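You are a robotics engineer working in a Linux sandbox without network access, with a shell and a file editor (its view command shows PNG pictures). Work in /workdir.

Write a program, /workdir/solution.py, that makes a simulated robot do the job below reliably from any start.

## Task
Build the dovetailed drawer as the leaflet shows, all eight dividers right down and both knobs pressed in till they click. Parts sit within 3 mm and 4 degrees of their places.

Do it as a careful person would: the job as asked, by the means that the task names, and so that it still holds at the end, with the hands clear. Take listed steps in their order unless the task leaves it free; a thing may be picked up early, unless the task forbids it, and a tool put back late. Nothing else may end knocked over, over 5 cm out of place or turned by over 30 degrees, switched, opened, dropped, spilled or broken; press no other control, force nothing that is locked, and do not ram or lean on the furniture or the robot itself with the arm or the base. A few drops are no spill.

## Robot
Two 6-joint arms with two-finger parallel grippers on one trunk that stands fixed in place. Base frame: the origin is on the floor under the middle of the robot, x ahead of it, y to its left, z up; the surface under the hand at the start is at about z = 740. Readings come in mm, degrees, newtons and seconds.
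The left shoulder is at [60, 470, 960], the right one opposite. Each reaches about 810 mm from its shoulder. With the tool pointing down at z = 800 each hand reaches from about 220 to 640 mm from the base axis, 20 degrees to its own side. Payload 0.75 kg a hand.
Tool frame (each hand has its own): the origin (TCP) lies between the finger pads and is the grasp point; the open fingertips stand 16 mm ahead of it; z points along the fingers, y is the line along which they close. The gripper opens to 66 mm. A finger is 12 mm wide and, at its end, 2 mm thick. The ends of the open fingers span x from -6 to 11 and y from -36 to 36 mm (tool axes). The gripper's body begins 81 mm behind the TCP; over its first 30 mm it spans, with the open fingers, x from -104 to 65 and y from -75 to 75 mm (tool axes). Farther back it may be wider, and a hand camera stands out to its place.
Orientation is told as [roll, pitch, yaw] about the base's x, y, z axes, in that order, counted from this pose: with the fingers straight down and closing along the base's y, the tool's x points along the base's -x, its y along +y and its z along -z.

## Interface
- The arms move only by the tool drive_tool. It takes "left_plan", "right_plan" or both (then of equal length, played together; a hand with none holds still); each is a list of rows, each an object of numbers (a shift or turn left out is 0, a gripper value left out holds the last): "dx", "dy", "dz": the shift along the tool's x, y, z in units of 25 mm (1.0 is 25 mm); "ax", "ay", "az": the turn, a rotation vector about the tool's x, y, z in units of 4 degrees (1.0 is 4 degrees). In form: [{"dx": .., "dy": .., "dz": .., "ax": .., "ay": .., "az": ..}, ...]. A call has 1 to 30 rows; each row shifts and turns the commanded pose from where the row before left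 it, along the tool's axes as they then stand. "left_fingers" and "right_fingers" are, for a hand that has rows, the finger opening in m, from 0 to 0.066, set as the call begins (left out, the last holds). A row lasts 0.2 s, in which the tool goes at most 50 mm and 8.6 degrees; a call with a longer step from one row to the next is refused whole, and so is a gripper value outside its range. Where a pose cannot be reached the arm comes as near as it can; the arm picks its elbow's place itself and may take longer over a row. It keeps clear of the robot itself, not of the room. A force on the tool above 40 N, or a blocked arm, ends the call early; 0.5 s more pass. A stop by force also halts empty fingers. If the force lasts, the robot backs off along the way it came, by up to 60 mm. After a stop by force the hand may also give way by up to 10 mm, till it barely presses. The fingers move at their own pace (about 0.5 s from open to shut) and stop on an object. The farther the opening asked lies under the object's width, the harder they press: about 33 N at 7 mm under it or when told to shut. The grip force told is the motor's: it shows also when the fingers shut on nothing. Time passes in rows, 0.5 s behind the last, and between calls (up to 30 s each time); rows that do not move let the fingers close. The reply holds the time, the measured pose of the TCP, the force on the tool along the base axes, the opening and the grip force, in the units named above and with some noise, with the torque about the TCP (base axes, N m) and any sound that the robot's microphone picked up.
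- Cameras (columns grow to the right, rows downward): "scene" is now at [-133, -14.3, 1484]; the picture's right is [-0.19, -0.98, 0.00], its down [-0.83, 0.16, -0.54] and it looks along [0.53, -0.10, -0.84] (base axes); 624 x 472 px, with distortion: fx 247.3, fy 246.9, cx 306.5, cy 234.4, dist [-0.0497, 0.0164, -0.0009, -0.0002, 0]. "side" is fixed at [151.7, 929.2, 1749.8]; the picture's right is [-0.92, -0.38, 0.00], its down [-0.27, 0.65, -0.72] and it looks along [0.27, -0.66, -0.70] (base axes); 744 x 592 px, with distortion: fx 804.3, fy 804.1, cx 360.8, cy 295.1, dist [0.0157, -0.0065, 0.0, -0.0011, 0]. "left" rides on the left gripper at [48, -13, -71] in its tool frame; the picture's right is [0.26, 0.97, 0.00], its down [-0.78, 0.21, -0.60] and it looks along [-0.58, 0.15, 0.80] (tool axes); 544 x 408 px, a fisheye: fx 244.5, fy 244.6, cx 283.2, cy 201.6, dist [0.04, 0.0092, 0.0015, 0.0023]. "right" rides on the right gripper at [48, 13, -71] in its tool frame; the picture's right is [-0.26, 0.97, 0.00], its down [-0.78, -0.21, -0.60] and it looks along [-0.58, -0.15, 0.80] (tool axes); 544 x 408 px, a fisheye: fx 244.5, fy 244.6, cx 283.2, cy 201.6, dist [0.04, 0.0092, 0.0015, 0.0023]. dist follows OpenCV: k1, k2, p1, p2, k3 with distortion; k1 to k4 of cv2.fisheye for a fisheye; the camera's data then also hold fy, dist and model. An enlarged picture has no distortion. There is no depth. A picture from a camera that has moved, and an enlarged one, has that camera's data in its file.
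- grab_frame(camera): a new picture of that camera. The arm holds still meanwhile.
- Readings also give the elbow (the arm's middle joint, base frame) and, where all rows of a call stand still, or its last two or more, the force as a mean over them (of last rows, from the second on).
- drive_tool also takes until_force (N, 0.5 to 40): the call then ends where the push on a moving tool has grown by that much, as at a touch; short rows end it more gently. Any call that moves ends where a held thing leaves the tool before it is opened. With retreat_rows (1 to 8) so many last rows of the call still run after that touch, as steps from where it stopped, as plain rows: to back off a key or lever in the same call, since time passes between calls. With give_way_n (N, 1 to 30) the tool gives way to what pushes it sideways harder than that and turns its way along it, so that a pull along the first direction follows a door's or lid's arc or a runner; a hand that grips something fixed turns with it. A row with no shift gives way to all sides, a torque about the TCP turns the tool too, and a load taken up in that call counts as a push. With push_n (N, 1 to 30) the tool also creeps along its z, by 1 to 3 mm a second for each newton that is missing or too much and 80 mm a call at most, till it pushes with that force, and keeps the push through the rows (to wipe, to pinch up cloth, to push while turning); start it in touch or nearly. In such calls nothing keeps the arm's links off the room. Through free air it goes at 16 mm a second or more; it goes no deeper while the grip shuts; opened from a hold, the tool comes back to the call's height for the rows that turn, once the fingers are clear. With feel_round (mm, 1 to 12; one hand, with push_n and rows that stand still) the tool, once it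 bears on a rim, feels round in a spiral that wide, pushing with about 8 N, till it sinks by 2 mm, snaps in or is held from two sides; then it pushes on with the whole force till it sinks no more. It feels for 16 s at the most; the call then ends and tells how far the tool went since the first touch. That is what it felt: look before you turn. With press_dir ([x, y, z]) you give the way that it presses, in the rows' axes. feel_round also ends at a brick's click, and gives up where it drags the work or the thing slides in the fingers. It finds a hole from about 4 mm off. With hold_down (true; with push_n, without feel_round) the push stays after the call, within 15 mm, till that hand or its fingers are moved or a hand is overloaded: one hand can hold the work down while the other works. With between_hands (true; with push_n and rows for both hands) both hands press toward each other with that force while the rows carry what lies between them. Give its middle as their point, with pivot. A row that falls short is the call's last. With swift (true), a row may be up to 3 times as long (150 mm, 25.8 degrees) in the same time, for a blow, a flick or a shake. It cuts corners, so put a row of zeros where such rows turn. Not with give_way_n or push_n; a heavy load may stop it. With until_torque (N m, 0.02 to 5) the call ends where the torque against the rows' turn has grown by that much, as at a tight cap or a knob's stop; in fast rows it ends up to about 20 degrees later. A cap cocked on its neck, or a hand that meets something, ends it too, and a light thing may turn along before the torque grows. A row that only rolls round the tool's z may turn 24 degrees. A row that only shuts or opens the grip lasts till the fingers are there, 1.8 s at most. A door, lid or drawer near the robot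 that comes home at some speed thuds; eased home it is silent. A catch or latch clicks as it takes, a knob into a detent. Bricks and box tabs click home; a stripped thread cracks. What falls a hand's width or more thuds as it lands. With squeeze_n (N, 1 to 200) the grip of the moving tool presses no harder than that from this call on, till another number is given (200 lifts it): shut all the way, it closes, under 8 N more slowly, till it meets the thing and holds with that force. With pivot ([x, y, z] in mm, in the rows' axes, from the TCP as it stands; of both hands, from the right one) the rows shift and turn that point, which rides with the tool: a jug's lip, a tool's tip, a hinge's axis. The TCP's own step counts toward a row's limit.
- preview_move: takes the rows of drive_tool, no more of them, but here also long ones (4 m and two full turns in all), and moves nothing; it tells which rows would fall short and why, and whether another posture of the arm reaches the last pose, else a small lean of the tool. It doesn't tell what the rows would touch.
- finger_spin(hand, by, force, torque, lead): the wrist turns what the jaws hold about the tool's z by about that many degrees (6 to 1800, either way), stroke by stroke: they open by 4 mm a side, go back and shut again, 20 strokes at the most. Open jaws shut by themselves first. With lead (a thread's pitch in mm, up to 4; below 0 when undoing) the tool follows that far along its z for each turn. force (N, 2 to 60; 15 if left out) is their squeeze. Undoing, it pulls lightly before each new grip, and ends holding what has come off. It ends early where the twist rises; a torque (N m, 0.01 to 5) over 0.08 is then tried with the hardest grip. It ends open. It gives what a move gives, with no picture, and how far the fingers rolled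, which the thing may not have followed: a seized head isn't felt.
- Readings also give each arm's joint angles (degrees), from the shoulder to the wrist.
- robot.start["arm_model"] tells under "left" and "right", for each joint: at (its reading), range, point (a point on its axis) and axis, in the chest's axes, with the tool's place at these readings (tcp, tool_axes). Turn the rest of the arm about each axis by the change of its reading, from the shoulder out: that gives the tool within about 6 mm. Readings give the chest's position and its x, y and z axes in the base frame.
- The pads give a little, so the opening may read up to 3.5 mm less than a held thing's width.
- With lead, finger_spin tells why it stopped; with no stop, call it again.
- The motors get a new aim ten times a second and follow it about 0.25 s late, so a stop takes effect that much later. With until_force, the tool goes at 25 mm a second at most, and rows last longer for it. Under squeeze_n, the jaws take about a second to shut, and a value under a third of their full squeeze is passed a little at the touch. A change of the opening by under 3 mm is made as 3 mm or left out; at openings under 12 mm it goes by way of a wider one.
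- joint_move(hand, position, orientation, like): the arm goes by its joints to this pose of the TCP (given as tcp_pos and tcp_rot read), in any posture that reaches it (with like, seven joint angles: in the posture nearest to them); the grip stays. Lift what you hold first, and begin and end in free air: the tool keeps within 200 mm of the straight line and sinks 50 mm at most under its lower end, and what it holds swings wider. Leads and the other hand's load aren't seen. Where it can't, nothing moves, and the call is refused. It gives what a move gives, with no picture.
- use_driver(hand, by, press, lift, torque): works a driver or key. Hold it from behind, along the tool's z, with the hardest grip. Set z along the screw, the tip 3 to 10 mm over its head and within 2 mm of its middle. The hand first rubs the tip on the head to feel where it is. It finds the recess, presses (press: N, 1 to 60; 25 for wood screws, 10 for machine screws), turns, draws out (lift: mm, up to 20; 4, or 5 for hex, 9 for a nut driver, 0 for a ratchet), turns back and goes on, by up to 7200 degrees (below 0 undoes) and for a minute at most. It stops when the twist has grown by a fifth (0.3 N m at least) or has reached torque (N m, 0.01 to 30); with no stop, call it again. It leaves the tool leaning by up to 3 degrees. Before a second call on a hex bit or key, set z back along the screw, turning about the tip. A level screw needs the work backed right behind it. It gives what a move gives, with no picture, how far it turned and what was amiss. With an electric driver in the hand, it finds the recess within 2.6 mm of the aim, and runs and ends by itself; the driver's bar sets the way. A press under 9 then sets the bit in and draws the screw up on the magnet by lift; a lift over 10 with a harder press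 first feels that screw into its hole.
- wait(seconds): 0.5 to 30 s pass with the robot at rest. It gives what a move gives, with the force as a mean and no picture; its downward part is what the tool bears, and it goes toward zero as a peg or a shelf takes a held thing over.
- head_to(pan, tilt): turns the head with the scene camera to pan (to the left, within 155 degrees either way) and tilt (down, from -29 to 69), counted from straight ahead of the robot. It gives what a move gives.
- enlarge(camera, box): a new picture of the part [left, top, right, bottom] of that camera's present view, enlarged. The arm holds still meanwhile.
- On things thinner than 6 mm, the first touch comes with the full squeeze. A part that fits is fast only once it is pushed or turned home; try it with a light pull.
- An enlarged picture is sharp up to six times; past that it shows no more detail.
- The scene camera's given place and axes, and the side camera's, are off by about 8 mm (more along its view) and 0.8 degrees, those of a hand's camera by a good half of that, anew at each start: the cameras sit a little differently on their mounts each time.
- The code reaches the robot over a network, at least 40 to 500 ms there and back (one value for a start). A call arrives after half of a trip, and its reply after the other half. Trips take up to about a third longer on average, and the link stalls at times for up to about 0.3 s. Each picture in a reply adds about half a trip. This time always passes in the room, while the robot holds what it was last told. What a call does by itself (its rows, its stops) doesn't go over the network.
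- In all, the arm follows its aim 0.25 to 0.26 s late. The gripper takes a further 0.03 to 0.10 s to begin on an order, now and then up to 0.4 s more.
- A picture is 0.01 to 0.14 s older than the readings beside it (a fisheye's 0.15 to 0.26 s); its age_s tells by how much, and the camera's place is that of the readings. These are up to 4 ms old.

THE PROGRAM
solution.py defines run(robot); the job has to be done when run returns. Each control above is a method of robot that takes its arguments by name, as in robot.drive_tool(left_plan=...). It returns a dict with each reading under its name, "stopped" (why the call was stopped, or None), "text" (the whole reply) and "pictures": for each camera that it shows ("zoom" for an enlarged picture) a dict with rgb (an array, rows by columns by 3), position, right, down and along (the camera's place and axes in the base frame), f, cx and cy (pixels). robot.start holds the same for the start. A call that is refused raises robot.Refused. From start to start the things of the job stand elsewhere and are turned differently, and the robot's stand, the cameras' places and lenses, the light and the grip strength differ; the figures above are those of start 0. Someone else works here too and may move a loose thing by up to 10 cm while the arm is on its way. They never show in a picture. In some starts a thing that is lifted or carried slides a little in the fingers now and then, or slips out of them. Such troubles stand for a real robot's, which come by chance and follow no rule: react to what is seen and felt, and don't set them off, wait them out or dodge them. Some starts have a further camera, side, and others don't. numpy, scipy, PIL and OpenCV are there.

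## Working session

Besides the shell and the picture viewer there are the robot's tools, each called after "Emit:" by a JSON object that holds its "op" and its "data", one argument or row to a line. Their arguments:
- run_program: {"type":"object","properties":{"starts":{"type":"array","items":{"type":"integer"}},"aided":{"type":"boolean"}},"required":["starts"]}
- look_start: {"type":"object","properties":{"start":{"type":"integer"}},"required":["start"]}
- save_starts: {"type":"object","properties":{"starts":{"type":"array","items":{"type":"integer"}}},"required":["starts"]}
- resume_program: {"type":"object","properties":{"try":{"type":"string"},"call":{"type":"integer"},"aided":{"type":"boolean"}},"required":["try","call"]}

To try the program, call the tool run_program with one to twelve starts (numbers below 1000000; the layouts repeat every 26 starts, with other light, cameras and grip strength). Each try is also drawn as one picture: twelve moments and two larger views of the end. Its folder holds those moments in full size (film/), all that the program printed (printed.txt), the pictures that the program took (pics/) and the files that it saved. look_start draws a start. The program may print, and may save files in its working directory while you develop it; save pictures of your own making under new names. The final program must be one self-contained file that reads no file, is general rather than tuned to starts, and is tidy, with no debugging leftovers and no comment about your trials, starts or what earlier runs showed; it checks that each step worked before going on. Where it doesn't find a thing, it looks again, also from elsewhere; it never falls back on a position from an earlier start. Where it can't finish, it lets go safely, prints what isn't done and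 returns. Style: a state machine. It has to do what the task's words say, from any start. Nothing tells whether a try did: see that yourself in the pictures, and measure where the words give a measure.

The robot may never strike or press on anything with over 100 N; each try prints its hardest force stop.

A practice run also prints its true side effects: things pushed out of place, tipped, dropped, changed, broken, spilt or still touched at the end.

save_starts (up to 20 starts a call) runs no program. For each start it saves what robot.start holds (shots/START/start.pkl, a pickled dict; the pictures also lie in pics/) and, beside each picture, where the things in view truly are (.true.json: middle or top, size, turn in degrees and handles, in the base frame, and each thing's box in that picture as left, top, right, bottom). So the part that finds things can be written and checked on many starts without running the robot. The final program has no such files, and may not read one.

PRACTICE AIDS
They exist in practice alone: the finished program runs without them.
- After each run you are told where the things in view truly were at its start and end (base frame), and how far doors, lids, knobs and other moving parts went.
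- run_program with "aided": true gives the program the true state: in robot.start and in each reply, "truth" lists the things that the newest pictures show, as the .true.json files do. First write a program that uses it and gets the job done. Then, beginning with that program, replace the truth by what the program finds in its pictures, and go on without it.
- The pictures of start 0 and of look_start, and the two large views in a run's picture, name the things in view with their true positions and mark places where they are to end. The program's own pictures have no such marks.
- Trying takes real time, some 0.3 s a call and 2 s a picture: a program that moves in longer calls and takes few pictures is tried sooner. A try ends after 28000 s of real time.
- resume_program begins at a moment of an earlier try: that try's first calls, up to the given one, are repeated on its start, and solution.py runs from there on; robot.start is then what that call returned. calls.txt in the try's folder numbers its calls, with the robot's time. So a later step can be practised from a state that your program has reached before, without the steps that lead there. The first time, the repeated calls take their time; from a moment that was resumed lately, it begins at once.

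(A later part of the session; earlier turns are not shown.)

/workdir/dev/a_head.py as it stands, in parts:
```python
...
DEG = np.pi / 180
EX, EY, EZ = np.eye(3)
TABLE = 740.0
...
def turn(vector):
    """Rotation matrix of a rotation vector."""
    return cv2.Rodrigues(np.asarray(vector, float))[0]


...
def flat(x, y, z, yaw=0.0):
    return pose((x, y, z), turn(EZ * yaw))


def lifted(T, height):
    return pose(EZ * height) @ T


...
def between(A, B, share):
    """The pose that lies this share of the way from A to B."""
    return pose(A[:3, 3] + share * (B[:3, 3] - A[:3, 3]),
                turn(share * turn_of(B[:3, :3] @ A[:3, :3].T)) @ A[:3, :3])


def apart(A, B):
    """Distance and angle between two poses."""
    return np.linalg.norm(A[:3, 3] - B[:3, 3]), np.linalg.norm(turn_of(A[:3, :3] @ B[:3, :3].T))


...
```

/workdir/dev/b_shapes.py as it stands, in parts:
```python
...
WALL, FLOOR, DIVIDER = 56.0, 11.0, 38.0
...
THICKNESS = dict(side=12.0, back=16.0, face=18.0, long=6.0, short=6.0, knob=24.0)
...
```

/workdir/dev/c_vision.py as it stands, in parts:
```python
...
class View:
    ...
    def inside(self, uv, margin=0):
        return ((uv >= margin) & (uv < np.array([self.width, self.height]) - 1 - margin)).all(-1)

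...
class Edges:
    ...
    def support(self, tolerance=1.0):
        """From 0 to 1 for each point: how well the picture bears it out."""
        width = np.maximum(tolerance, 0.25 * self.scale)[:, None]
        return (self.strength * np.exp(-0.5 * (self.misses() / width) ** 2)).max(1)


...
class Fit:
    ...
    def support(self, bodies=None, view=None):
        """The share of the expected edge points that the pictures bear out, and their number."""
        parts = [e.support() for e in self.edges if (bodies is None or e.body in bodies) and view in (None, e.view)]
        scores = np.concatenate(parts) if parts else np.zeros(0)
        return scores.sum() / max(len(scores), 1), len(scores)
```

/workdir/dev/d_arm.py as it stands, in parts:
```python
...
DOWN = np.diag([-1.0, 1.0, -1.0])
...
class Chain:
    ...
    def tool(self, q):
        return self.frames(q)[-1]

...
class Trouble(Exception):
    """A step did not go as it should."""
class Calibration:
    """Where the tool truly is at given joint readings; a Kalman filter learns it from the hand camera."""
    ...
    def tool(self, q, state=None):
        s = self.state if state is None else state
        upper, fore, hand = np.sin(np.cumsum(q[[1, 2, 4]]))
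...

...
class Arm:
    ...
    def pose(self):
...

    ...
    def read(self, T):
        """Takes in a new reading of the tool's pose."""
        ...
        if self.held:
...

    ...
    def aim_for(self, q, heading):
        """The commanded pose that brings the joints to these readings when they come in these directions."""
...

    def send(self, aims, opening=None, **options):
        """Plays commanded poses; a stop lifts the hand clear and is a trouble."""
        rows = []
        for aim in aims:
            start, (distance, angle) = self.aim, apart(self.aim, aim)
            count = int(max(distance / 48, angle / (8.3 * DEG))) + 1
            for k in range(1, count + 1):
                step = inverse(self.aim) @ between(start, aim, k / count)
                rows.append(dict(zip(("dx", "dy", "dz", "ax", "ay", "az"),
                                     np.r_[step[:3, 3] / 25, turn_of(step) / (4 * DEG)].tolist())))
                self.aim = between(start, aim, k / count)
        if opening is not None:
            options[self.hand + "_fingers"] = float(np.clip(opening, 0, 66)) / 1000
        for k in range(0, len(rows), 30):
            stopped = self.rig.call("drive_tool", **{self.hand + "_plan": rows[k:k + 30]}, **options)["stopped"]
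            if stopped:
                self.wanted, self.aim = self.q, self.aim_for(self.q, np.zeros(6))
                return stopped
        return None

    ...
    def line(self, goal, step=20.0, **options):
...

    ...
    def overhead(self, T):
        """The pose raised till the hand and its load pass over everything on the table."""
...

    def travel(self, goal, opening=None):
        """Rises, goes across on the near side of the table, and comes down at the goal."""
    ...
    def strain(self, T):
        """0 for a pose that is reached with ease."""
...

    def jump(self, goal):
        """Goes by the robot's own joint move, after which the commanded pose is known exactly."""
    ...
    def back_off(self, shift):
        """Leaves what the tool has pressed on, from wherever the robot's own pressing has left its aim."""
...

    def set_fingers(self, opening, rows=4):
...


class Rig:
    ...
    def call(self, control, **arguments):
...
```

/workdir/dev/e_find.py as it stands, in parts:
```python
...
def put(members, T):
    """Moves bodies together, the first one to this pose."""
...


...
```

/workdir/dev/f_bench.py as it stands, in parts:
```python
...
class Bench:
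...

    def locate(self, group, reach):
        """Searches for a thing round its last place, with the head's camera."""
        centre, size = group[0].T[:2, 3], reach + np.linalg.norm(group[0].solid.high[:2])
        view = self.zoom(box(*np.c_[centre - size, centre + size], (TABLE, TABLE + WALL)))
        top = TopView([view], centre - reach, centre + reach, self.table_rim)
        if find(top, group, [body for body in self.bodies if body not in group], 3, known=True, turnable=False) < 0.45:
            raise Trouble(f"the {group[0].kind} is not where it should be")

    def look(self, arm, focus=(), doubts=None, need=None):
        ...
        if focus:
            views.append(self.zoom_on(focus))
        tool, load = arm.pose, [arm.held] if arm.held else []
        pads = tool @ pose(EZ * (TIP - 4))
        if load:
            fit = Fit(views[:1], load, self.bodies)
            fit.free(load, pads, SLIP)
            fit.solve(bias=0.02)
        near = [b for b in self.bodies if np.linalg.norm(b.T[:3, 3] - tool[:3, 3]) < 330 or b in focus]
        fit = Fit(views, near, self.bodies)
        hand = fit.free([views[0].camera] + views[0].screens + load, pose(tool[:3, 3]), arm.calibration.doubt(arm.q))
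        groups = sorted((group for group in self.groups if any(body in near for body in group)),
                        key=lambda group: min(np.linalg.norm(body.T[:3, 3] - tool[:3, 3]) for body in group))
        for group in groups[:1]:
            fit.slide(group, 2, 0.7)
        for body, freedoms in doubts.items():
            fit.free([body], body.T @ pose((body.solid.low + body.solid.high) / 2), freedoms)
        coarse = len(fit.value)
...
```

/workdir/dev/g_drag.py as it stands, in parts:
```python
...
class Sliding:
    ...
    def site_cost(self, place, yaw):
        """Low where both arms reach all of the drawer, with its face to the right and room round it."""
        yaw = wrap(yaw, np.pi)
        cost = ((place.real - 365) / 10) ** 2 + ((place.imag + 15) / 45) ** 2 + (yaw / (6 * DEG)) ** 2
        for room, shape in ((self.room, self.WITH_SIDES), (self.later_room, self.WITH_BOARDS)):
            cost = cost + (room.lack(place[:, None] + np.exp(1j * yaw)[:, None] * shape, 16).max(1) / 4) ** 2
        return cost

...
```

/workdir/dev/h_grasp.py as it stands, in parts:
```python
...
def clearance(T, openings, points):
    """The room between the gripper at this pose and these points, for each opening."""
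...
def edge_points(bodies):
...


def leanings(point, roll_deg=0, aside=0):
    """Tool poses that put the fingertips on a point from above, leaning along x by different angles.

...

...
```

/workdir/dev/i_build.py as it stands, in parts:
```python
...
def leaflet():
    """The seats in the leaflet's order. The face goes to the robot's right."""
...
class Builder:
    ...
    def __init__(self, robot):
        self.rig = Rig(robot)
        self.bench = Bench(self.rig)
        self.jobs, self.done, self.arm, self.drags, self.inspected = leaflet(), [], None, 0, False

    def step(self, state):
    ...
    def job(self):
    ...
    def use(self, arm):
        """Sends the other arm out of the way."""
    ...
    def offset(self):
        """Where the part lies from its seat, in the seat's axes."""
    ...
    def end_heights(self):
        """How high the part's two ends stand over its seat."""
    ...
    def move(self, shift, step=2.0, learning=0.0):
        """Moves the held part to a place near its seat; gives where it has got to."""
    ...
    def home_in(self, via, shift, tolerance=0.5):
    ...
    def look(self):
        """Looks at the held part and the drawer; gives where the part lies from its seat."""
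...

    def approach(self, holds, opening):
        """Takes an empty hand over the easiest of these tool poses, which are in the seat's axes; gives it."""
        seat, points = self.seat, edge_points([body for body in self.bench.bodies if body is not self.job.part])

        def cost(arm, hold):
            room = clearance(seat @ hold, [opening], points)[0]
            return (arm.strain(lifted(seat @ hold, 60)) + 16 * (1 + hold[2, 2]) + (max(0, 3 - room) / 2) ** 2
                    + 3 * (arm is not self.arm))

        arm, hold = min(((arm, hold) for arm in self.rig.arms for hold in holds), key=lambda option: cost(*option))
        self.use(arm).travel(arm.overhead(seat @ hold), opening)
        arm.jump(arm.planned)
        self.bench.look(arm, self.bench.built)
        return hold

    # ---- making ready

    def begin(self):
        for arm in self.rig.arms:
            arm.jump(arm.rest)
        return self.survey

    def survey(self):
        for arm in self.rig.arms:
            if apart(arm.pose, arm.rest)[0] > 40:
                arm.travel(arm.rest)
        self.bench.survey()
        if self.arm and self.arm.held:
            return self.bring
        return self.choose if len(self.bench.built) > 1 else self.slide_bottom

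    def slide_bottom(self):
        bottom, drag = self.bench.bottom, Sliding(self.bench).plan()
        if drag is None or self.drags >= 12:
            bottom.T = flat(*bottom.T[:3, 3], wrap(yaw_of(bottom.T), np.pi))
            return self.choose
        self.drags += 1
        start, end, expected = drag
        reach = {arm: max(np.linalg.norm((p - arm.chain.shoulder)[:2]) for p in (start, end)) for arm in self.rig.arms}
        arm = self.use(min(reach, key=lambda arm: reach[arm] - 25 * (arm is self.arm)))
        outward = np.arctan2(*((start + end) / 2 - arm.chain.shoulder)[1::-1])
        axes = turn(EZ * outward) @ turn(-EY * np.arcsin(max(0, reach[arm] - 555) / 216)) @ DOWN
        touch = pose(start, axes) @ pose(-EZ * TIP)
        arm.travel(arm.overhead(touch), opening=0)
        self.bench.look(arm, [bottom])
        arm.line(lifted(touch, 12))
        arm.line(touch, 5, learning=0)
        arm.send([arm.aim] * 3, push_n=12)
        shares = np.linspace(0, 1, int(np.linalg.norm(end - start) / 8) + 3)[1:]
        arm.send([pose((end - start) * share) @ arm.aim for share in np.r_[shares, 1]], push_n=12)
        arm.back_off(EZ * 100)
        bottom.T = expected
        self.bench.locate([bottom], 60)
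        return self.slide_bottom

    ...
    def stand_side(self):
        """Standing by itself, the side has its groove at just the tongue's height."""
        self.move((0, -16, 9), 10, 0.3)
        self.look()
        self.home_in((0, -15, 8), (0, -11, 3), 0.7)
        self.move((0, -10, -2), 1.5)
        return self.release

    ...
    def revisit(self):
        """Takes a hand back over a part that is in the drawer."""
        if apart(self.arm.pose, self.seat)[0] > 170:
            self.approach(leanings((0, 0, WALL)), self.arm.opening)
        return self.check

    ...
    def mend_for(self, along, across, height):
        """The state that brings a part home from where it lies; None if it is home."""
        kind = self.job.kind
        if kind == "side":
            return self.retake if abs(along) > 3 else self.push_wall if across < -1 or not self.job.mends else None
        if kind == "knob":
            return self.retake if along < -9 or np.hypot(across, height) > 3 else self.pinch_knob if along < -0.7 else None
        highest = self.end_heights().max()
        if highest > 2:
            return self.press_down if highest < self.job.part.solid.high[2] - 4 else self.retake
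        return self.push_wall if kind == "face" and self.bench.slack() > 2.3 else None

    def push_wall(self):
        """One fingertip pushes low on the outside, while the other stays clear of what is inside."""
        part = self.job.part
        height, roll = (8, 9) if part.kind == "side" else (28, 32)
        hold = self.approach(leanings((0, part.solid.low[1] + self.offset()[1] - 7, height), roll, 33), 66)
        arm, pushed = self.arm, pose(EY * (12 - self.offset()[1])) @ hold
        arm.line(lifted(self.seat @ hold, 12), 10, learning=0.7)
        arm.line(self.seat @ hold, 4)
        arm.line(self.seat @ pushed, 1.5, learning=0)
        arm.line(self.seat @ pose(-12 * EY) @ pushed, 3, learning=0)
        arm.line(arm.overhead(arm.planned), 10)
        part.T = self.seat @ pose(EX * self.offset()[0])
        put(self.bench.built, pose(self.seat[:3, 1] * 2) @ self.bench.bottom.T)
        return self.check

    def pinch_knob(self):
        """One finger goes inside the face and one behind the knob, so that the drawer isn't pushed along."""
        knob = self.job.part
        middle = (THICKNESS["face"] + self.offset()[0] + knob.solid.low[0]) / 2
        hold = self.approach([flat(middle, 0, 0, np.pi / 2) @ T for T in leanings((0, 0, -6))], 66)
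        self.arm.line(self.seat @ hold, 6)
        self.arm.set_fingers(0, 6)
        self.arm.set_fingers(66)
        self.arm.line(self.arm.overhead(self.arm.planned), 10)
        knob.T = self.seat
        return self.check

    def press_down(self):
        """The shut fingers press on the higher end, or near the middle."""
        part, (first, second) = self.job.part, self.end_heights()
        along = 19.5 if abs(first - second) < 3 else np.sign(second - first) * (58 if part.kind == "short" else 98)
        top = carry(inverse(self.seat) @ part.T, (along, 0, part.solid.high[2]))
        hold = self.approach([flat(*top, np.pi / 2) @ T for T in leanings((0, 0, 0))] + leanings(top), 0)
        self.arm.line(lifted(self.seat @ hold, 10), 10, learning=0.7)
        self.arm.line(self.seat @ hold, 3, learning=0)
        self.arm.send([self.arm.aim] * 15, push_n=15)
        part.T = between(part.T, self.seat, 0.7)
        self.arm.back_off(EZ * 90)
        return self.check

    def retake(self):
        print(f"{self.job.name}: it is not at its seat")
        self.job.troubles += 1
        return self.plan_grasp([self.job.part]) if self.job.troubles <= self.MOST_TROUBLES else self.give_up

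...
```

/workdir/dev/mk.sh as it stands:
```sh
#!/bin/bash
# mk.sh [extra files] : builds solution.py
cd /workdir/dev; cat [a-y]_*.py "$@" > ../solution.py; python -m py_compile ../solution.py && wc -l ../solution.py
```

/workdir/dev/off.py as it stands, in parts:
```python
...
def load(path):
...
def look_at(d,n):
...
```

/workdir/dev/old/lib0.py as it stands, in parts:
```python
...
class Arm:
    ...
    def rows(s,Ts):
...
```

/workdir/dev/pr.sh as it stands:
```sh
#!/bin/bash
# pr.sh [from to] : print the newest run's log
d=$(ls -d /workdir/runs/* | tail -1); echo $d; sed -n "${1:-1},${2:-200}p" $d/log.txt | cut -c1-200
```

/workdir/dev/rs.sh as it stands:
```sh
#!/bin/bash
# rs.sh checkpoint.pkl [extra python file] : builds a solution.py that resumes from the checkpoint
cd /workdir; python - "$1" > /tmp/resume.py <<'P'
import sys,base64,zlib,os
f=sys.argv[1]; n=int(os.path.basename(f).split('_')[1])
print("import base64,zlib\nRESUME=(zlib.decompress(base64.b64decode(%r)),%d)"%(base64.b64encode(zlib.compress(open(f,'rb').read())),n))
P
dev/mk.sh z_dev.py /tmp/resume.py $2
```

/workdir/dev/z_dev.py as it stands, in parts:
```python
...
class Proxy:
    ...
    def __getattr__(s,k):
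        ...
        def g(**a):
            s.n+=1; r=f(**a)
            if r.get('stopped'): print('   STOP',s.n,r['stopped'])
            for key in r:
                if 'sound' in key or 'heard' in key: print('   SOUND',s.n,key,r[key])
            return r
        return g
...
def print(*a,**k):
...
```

```bash
cd /workdir/dev; python - <<'P'
s=open('i_build.py').read()
a=s.index('    def approach(self'); b=s.index('    # ---- making ready')
s=s[:a]+'''    def approach(self, body, holds, opening):
        """Takes an empty hand over the easiest of these tool poses, which are in the body's axes; gives it."""
        points = edge_points([other for other in self.bench.bodies if other is not body])

        def cost(arm, hold):
            room = clearance(body.T @ hold, [opening], points)[0]
            return (arm.strain(lifted(body.T @ hold, 60)) + 16 * (1 + hold[2, 2]) + (max(0, 3 - room) / 2) ** 2
                    + 3 * (arm is not self.arm))

        arm, hold = min(((arm, hold) for arm in self.rig.arms for hold in holds), key=lambda option: cost(*option))
        self.use(arm).travel(arm.overhead(body.T @ hold), opening)
        arm.jump(arm.planned)
        self.bench.look(arm, self.bench.built, need=body)
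        return hold

'''+s[b:]
s=s.replace('''        return self.choose if len(self.bench.built) > 1 else self.slide_bottom
''','''        return self.choose if len(self.bench.built) > 1 else self.slide_bottom if self.calibrated else self.calibrate

    def calibrate(self):
        """Each hand looks over the parts from two places; then all that the head has seen is tied to the arms."""
        for arm in self.rig.arms:
            x, y, _ = self.bench.bottom.T[:3, 3]
            for back, aside, height, yaw in ((150, 170, 190, -10), (110, 110, 130, -35)):
                place = flat(max(x - back, 310), y + arm.side * aside, TABLE + height, arm.side * yaw * DEG)
                self.use(arm).travel(place @ pose(axes=DOWN), 66)
                self.bench.look(arm)
        self.bench.anchor()
        self.calibrated = True
        return self.slide_bottom
''')
s=s.replace('''        self.jobs, self.done, self.arm, self.drags, self.inspected = leaflet(), [], None, 0, False
''','''        self.jobs, self.done, self.arm, self.drags = leaflet(), [], None, 0
        self.calibrated = self.inspected = False
''')
s=s.replace('''        arm.line(touch, 5, learning=0)
        arm.send([arm.aim] * 3, push_n=12)''','''        arm.line(lifted(touch, 3), 5, learning=0)
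        arm.send([arm.aim] * 4, push_n=12)''')
s=s.replace('''        self.home_in((0, -15, 8), (0, -11, 3), 0.7)
        self.move((0, -10, -2), 1.5)
''','''        self.home_in((0, -13, 8), (0, -9, 3), 0.7)
        if self.move((0, -8, -2), 1.5)[2] > 4:
            raise Trouble("it does not come down on the table")
''')
s=s.replace("self.approach(leanings((0, 0, WALL)), self.arm.opening)","self.approach(self.job.part, leanings((0, 0, WALL)), self.arm.opening)")
s=s.replace("self.push_wall if across < -1 or not self.job.mends else None","self.push_wall if across < -1.2 else None")
a=s.index('    def push_wall(self'); b=s.index('    def retake(self')
s=s[:a]+'''    def push_wall(self):
        """One fingertip pushes low on the outside, while the other stays clear of what is inside.

        The trunk leaves no room to push on the near side, so the bottom is pushed into it from the far side."""
        part, bench, (along, across) = self.job.part, self.bench, self.offset()[:2]
        wall, height, roll = (bench.built[1], 8, 9) if part.kind == "side" else (part, 28, 32)
        outside = wall.solid.low[1]
        hold = self.approach(wall, leanings((0, outside - 7, height), roll, 33), 66)
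        arm, start = self.arm, wall.T @ hold
        arm.line(lifted(start, 12), 10, learning=0.7)
        arm.line(start, 4)
        arm.line(pose(wall.T[:3, 1] * (13 - across)) @ start, 1.5, learning=0)
        pushed = (arm.pose[:3, 3] - start[:3, 3]) @ wall.T[:3, 1] - 7
        arm.line(pose(-wall.T[:3, 1] * 12) @ arm.planned, 3, learning=0)
        arm.line(arm.overhead(arm.planned), 10)
        put(bench.built, pose(wall.T[:3, 1] * max(0, pushed + across * (wall is part))) @ bench.bottom.T)
        part.T = self.seat @ pose(EX * along)
        return self.revisit

    def pinch_knob(self):
        """One finger goes inside the face and one behind the knob, so that the drawer isn't pushed along."""
        knob = self.job.part
        middle = (THICKNESS["face"] - self.offset()[0] + knob.solid.low[0]) / 2
        knob.T = self.seat @ pose(EX * self.offset()[0])
        hold = self.approach(knob, [flat(middle, 0, 0, np.pi / 2) @ T for T in leanings((0, 0, -6))], 66)
        self.arm.line(knob.T @ hold, 6)
        self.arm.set_fingers(0, 6)
        self.arm.set_fingers(66)
        self.arm.line(self.arm.overhead(self.arm.planned), 10)
        knob.T = self.seat
        return self.check

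    def press_down(self):
        """The shut fingers press on the higher end, or near the middle."""
        part, (first, second) = self.job.part, self.end_heights()
        along = 19.5 if abs(first - second) < 3 else np.sign(second - first) * (58 if part.kind == "short" else 98)
        top = (along, 0, part.solid.high[2])
        hold = self.approach(part, [flat(*top, np.pi / 2) @ T for T in leanings((0, 0, 0))] + leanings(top), 0)
        self.arm.line(lifted(part.T @ hold, 10), 10, learning=0.7)
        self.arm.line(lifted(part.T @ hold, 2), 3, learning=0)
        self.arm.send([self.arm.aim] * 15, push_n=15)
        self.arm.back_off(EZ * 90)
        part.T = between(part.T, self.seat, 0.7)
        return self.check

'''+s[b:]
open('i_build.py','w').write(s)

s=open('f_bench.py').read()
s=s.replace('''    def locate(self, group, reach):''','''    def anchor(self):
        """Shifts the head's camera, and all that it has seen, to where the arms' readings have them."""
        shift = np.mean([arm.chain.tool(q)[:3, 3] - arm.calibration.tool(q)[:3, 3]
                         for arm in self.rig.arms for q in [arm.calibration.last]], axis=0) * (1, 1, 0)
        for thing in self.bodies + [self.camera]:
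            thing.T = pose(shift) @ thing.T
        for arm in self.rig.arms:
            arm.calibration.state[:3] += shift
        self.table_rim = self.table_rim + shift[:2]

    def locate(self, group, reach):''')
s=s.replace('''        near = [b for b in self.bodies if np.linalg.norm(b.T[:3, 3] - tool[:3, 3]) < 330 or b in focus]
''','''        near = [b for b in self.bodies if np.linalg.norm((b.T - tool)[:2, 3]) < 310 or b in focus]
''')
open('f_bench.py','w').write(s)

s=open('g_drag.py').read()
s=s.replace('''cost = ((place.real - 365) / 10) ** 2 + ((place.imag + 15) / 45) ** 2 + (yaw / (6 * DEG)) ** 2''',
'''cost = (((place.real - 383) / 12) ** 2 + ((378 - place.real).clip(0) / 5) ** 2 + ((place.imag + 15) / 45) ** 2
                + (yaw / (6 * DEG)) ** 2)''')
open('g_drag.py','w').write(s)

s=open('d_arm.py').read()
s=s.replace('''            stopped = self.rig.call("drive_tool", **{self.hand + "_plan": rows[k:k + 30]}, **options)["stopped"]
            if stopped:
                self.wanted, self.aim = self.q, self.aim_for(self.q, np.zeros(6))
                return stopped
''','''            reply = self.rig.call("drive_tool", **{self.hand + "_plan": rows[k:k + 30]}, **options)
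            if reply["stopped"]:
                self.wanted, self.aim = self.q, self.chain.tool(self.q)
                return reply["stopped"]
''')
open('d_arm.py','w').write(s)
s=open('z_dev.py').read()
s=s.replace('''                if 'sound' in key or 'heard' in key: print('   SOUND',s.n,key,r[key])
''','''                if key not in s.r.start and key not in ('stopped','text','pictures','truth') and 'mean' not in key: print('   NOTE',s.n,key,str(r[key])[:200])
''')
open('z_dev.py','w').write(s)
P
python - <<'P'
import pickle
print([k for k in pickle.load(open('/workdir/shots/0/start.pkl','rb'))])
P
cat > /tmp/x.py <<'P'
def PATCH(b,state):
    arm=b.use(b.rig.right); T0=flat(300,0,960)@pose(axes=turn(EZ*np.pi/2)@DOWN)
    arm.travel(T0,66); arm.jump(T0)
    arm.line(pose((-90,0,-130))@T0); print(b.rig.reply['text']); arm.line(T0)
    arm.jump(T0); arm.travel(arm.rest)
    b.calibrated=False
    b.bench.survey()
    return b.calibrate
STOP=lambda b,s: b.calibrated
P
cd ..; dev/rs.sh runs/031_start6/ck_0002_survey.pkl /tmp/x.py
```

```text
['stopped', 'text', 't', 'left_tcp_pos', 'left_tcp_rot', 'left_contact_force', 'left_ft_torque', 'left_width', 'left_finger_force', 'left_joint angles', 'left_elbow', 'right_tcp_pos', 'right_tcp_rot', 'right_contact_force', 'right_ft_torque', 'right_width', 'right_finger_force', 'right_joint angles', 'right_elbow', 'chest position', 'chest axes', 'head pan, tilt', 'pictures', 'arm_model']
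1984 ../solution.py
```

Emit:
{"op": "resume_program", "data": {
  "try": "031_start6",
  "call": 2
}}

```text
start 6: the program ran to its end; ended at 71 s after 21 calls; force stops 0; side effects: none; picture: runs/033_start6/film.png
truly, at the start (base frame, mm): oak drawer bottom middle [409.0, 55.0, 745.0], turned 50.0 degrees; dovetailed side middle [484.0, 240.0, 768.0], turned -94.0 degrees; dovetailed side middle [516.0, -124.0, 768.0], turned 93.0 degrees; ash back board middle [694.0, 521.0, 768.0], turned 7.0 degrees; walnut face board middle [637.0, -390.0, 768.0], turned 166.0 degrees; long divider middle [486.0, 416.0, 767.0], turned -6.0 degrees; long divider middle [482.0, 381.0, 767.0], turned -6.0 degrees; long divider middle [478.0, 346.0, 767.0], turned -6.0 degrees; short divider middle [492.0, -169.0, 767.0], turned -3.0 degrees; short divider middle [490.0, -204.0, 767.0], turned -3.0 degrees; short divider middle [488.0, -239.0, 767.0], turned -3.0 degrees; short divider middle [486.0, -274.0, 767.0], turned -3.0 degrees; short divider middle [484.0, -309.0, 767.0], turned -3.0 degrees; turned knob middle [716.0, -212.0, 760.0], turned -51.0 degrees; turned knob middle [753.0, -259.0, 760.0], turned -51.0 degrees; wide grooved holder middle [488.0, -239.0, 749.0], turned -93.0 degrees
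truly, at the end (base frame, mm): oak drawer bottom middle [409.0, 55.0, 745.0], turned 50.0 degrees; dovetailed side middle [484.0, 240.0, 768.0], turned -94.0 degrees; dovetailed side middle [516.0, -124.0, 768.0], turned 93.0 degrees; ash back board middle [694.0, 521.0, 768.0], turned 7.0 degrees; walnut face board middle [637.0, -390.0, 768.0], turned 166.0 degrees; long divider middle [486.0, 416.0, 767.0], turned -6.0 degrees; long divider middle [482.0, 381.0, 767.0], turned -6.0 degrees; long divider middle [478.0, 346.0, 767.0], turned -6.0 degrees; short divider middle [492.0, -169.0, 767.0], turned -3.0 degrees; short divider middle [490.0, -204.0, 767.0], turned -3.0 degrees; short divider middle [488.0, -239.0, 767.0], turned -3.0 degrees; short divider middle [486.0, -274.0, 767.0], turned -3.0 degrees; short divider middle [484.0, -309.0, 767.0], turned -3.0 degrees; turned knob middle [716.0, -212.0, 760.0], turned -51.0 degrees; turned knob middle [753.0, -259.0, 760.0], turned -51.0 degrees; wide grooved holder middle [488.0, -239.0, 749.0], turned -93.0 degrees
END real 47 left 14 []
```

```bash
cd /workdir; dev/pr.sh 1 70 | grep -v "^left_\|^right_"; d=$(ls -d runs/* | tail -1); python dev/mont.py 2 544 $d/L_*.jpg
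```

```text
/workdir/runs/033_start6
   NOTE 3 right joints allow a turn about the tool's z of [200.0, -140.0]
  move 3 r 27 miss [ 0.0  0.7 -0.3  0.0  0.3 -0.1] F [ -8.0 -16.0  -4.0] w 66.0 
   NOTE 5 right hand out of reach, approached as far as the arm can row 8 (row 8: the arm would meet the robot's body; short by 14.0 mm and 0.0 degrees)
   NOTE 5 right joints allow a turn about the tool's z of [0.0, -150.0]
  move 5 r 8 miss [ 6.9  0.3 11.8  0.3 -0.0 -0.2] F [ 0.0  3.0  4.0] w 66.0 
t: 15.7
right hand out of reach, approached as far as the arm can: row 8 (row 8: the arm would meet the robot's body; short by 14.0 mm and 0.0 degrees)
right joints allow a turn about the tool's z of: [0.0, -150.0]
chest position: [0.1, -0.1, 960.0]
chest axes: [[1.0, 0.0, 0.0], [0.0, 1.0, 0.0], [0.0, 0.0, 1.0]]
head pan, tilt: [9.2, 49.2]
   NOTE 6 right joints allow a turn about the tool's z of [200.0, -140.0]
  move 6 r 8 miss [ 3.9  0.6  7.8  0.1  0.2  0.2] F [ -8.0 -16.0  -4.0] w 66.0 
   NOTE 8 right joints allow a turn about the tool's z of [170.0, -170.0]
  move 8 r 27 miss [-0.3 -0.1  0.9  0.2 -0.1 -0.1] F [-6.0  4.0 -5.0] w 66.0 
   NOTE 10 taken 
   NOTE 11 3.18 times; it has an f, cx and cy of its own 
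   NOTE 12 3.26 times; it has an f, cx and cy of its own 
   NOTE 13 3.19 times; it has an f, cx and cy of its own 
[13] calibrate the far side t=28 real=28
   NOTE 14 right joints allow a turn about the tool's z of [170.0, -170.0]
  move 14 r 5 miss [ 1.1 -0.8  2.3  0.2 -0.2 -0.2] F [-2.0  1.0 -1.0] w 66.0 
   NOTE 15 left joints allow a turn about the tool's z of [210.0, -140.0]
  move 15 l 17 miss [ 0.3 -0.6  0.9 -0.2 -0.2 -0.1] F [-5.0  6.0  1.0] w 66.0 
   NOTE 16 taken 
  look 15 corr [12.6  2.4 -0.5  2.3 -2.7 -1.9] sup 0.70  1s
   NOTE 17 left joints allow a turn about the tool's z of [190.0, -160.0]
  move 17 l 9 miss [ 1.2  0.3  1.0  0.1 -0.0  0.0] F [-5.0  7.0  1.0] w 66.0 
   NOTE 18 taken 
  look 17 corr [-0.5  0.3 -0.7  0.4  0.5 -0.1] sup 0.78  1s
   NOTE 19 left joints allow a turn about the tool's z of [170.0, -170.0]
  move 19 l 20 miss [ 0.7  1.2 -0.8  0.2 -0.0 -0.0] F [-7.0 -3.0 -4.0] w 66.0 
   NOTE 20 right joints allow a turn about the tool's z of [130.0, -220.0]
  move 20 r 21 miss [-0.3  1.1 -0.4 -0.1  0.1 -0.1] F [-6.0 -9.0 -2.0] w 66.0 
   NOTE 21 taken 
  look 20 corr [14.9 -0.2  2.2 -1.3  2.3 -3.1] sup 0.62  2s
   NOTE 22 right joints allow a turn about the tool's z of [150.0, -190.0]
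  move 22 r 10 miss [ 1.2  0.6  0.6  0.1  0.1  0.1] F [ -6.0 -10.0  -1.0] w 66.0 
   NOTE 23 taken 
  look 22 corr [-0.7 -1.6 -0.8  0.9  0.3 -0.1] sup 0.67  1s
END real 47
```

View /workdir/pics/m.png

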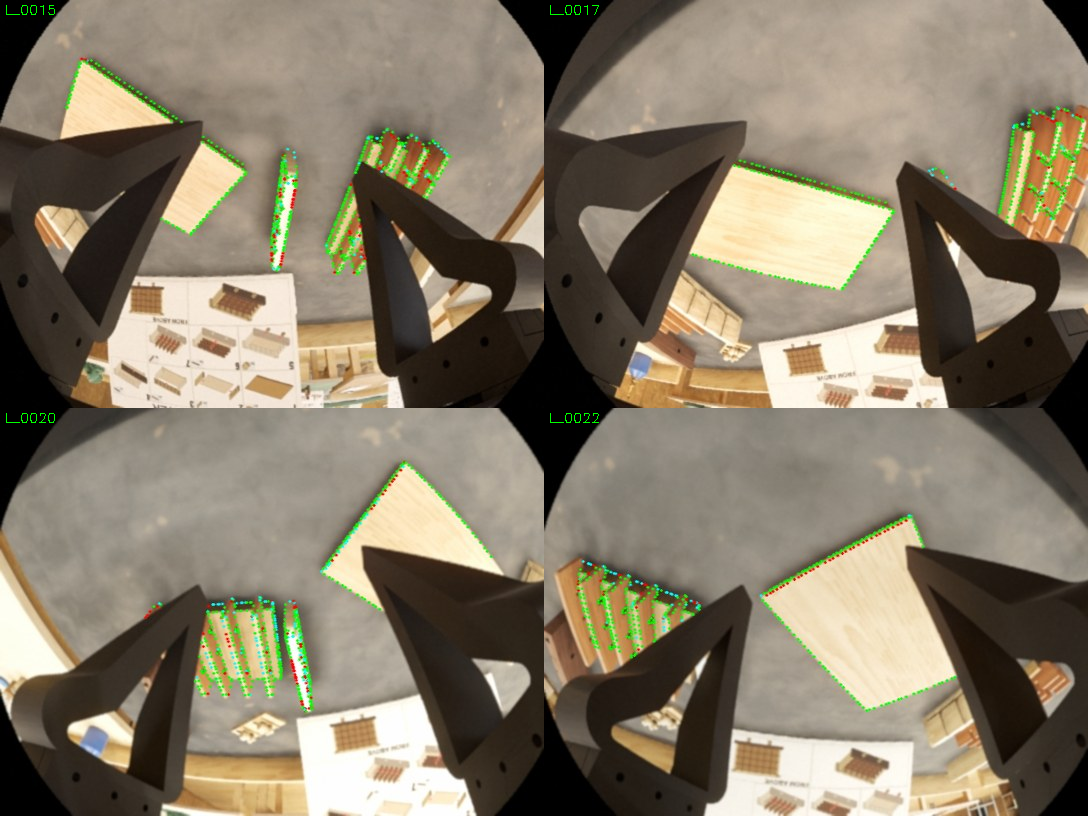

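```bash
cd /workdir/dev; python - <<'P'
s=open('d_arm.py').read()
s=s.replace('''            if reply["stopped"]:
                self.wanted, self.aim = self.q, self.chain.tool(self.q)
                return reply["stopped"]
''','''            if reply["stopped"] or "out of reach" in reply["text"]:
                self.wanted, self.aim = self.q, self.chain.tool(self.q)
                return reply["stopped"] or "out of reach"
''')
s=s.replace('"""Plays commanded poses; a stop lifts the hand clear and is a trouble."""','"""Plays commanded poses; gives the reason if the arm was stopped."""')
open('d_arm.py','w').write(s)
s=open('z_dev.py').read()
s=s.replace("and 'mean' not in key:","and 'mean' not in key and 'allow a turn' not in key and k not in ('grab_frame','enlarge'):")
open('z_dev.py','w').write(s)
P
cat > /tmp/b.py <<'P'
exec(open('/workdir/dev/off.py').read())
import sys
d=sys.argv[1]; rng=np.random.default_rng(0)
for n in map(int,sys.argv[2:]):
    bench,arm,a,k=look_at(d,n); bench.look(arm,*a,**k); ref=arm.pose; st=arm.calibration.state.copy(); out=[]; t=time.time()
    for i in range(12):
        bench,arm,a,k=look_at(d,n); arm.calibration.state=st+rng.normal(size=21)*Calibration.SPREAD; T0=arm.pose
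        try: f=bench.look(arm,*a,**k); e=apart(ref,arm.pose); out.append('%.0f/%.0f>%.1f/%.1f s%.2f'%(apart(ref,T0)[0],apart(ref,T0)[1]/DEG,e[0],e[1]/DEG,f.support()[0]))
        except Trouble: out.append('%.0f/%.0f>FAIL'%(apart(ref,T0)[0],apart(ref,T0)[1]/DEG))
    print(n,' | '.join(out),'%.0fs'%(time.time()-t))
P
python /tmp/b.py /workdir/runs/033_start6 15 20
```

```text
15 9/3>0.2/0.0 s0.70 | 24/6>0.4/0.1 s0.70 | 27/3>0.5/0.1 s0.70 | 16/4>0.1/0.0 s0.70 | 17/2>0.5/0.1 s0.70 | 24/4>0.4/0.1 s0.70 | 29/1>0.4/0.1 s0.70 | 21/3>0.3/0.1 s0.70 | 20/6>0.5/0.1 s0.70 | 34/5>0.4/0.1 s0.70 | 40/3>0.5/0.1 s0.70 | 35/1>0.3/0.1 s0.70 3s
20 25/8>1.5/0.4 s0.63 | 16/3>0.6/0.1 s0.62 | 24/5>0.6/0.1 s0.63 | 13/2>0.8/0.2 s0.63 | 18/5>0.6/0.2 s0.63 | 17/2>1.0/0.2 s0.62 | 21/6>0.8/0.1 s0.63 | 18/4>1.3/0.3 s0.63 | 26/6>0.7/0.2 s0.63 | 21/3>1.1/0.3 s0.63 | 4/4>0.9/0.2 s0.62 | 4/6>0.1/0.0 s0.62 4s
```

```bash
cd /workdir; echo 'STOP=lambda b,s: b.rig.robot.n>1000 or sum(j.troubles for j in b.done+b.jobs)>7' > /tmp/x.py; dev/mk.sh z_dev.py /tmp/x.py
cat > dev/sum.sh <<'E'
#!/bin/bash
# sum.sh NNN : troubles, mends and notes of a run
for d in /workdir/runs/$1_start*; do echo "== $(basename $d) $(tail -1 $d/log.txt)"; grep -n "^the \|^knob\|^long\|^short\|STOP\|out of reach\|Error\|Not done\|-> press\|-> retake\|NOTE.*\(thud\|slip\|left\b\)" $d/log.txt | grep -v "snap" | cut -c1-${2:-150} | head -${3:-10}; done
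E
chmod +x dev/sum.sh
```

```text
1974 ../solution.py
```

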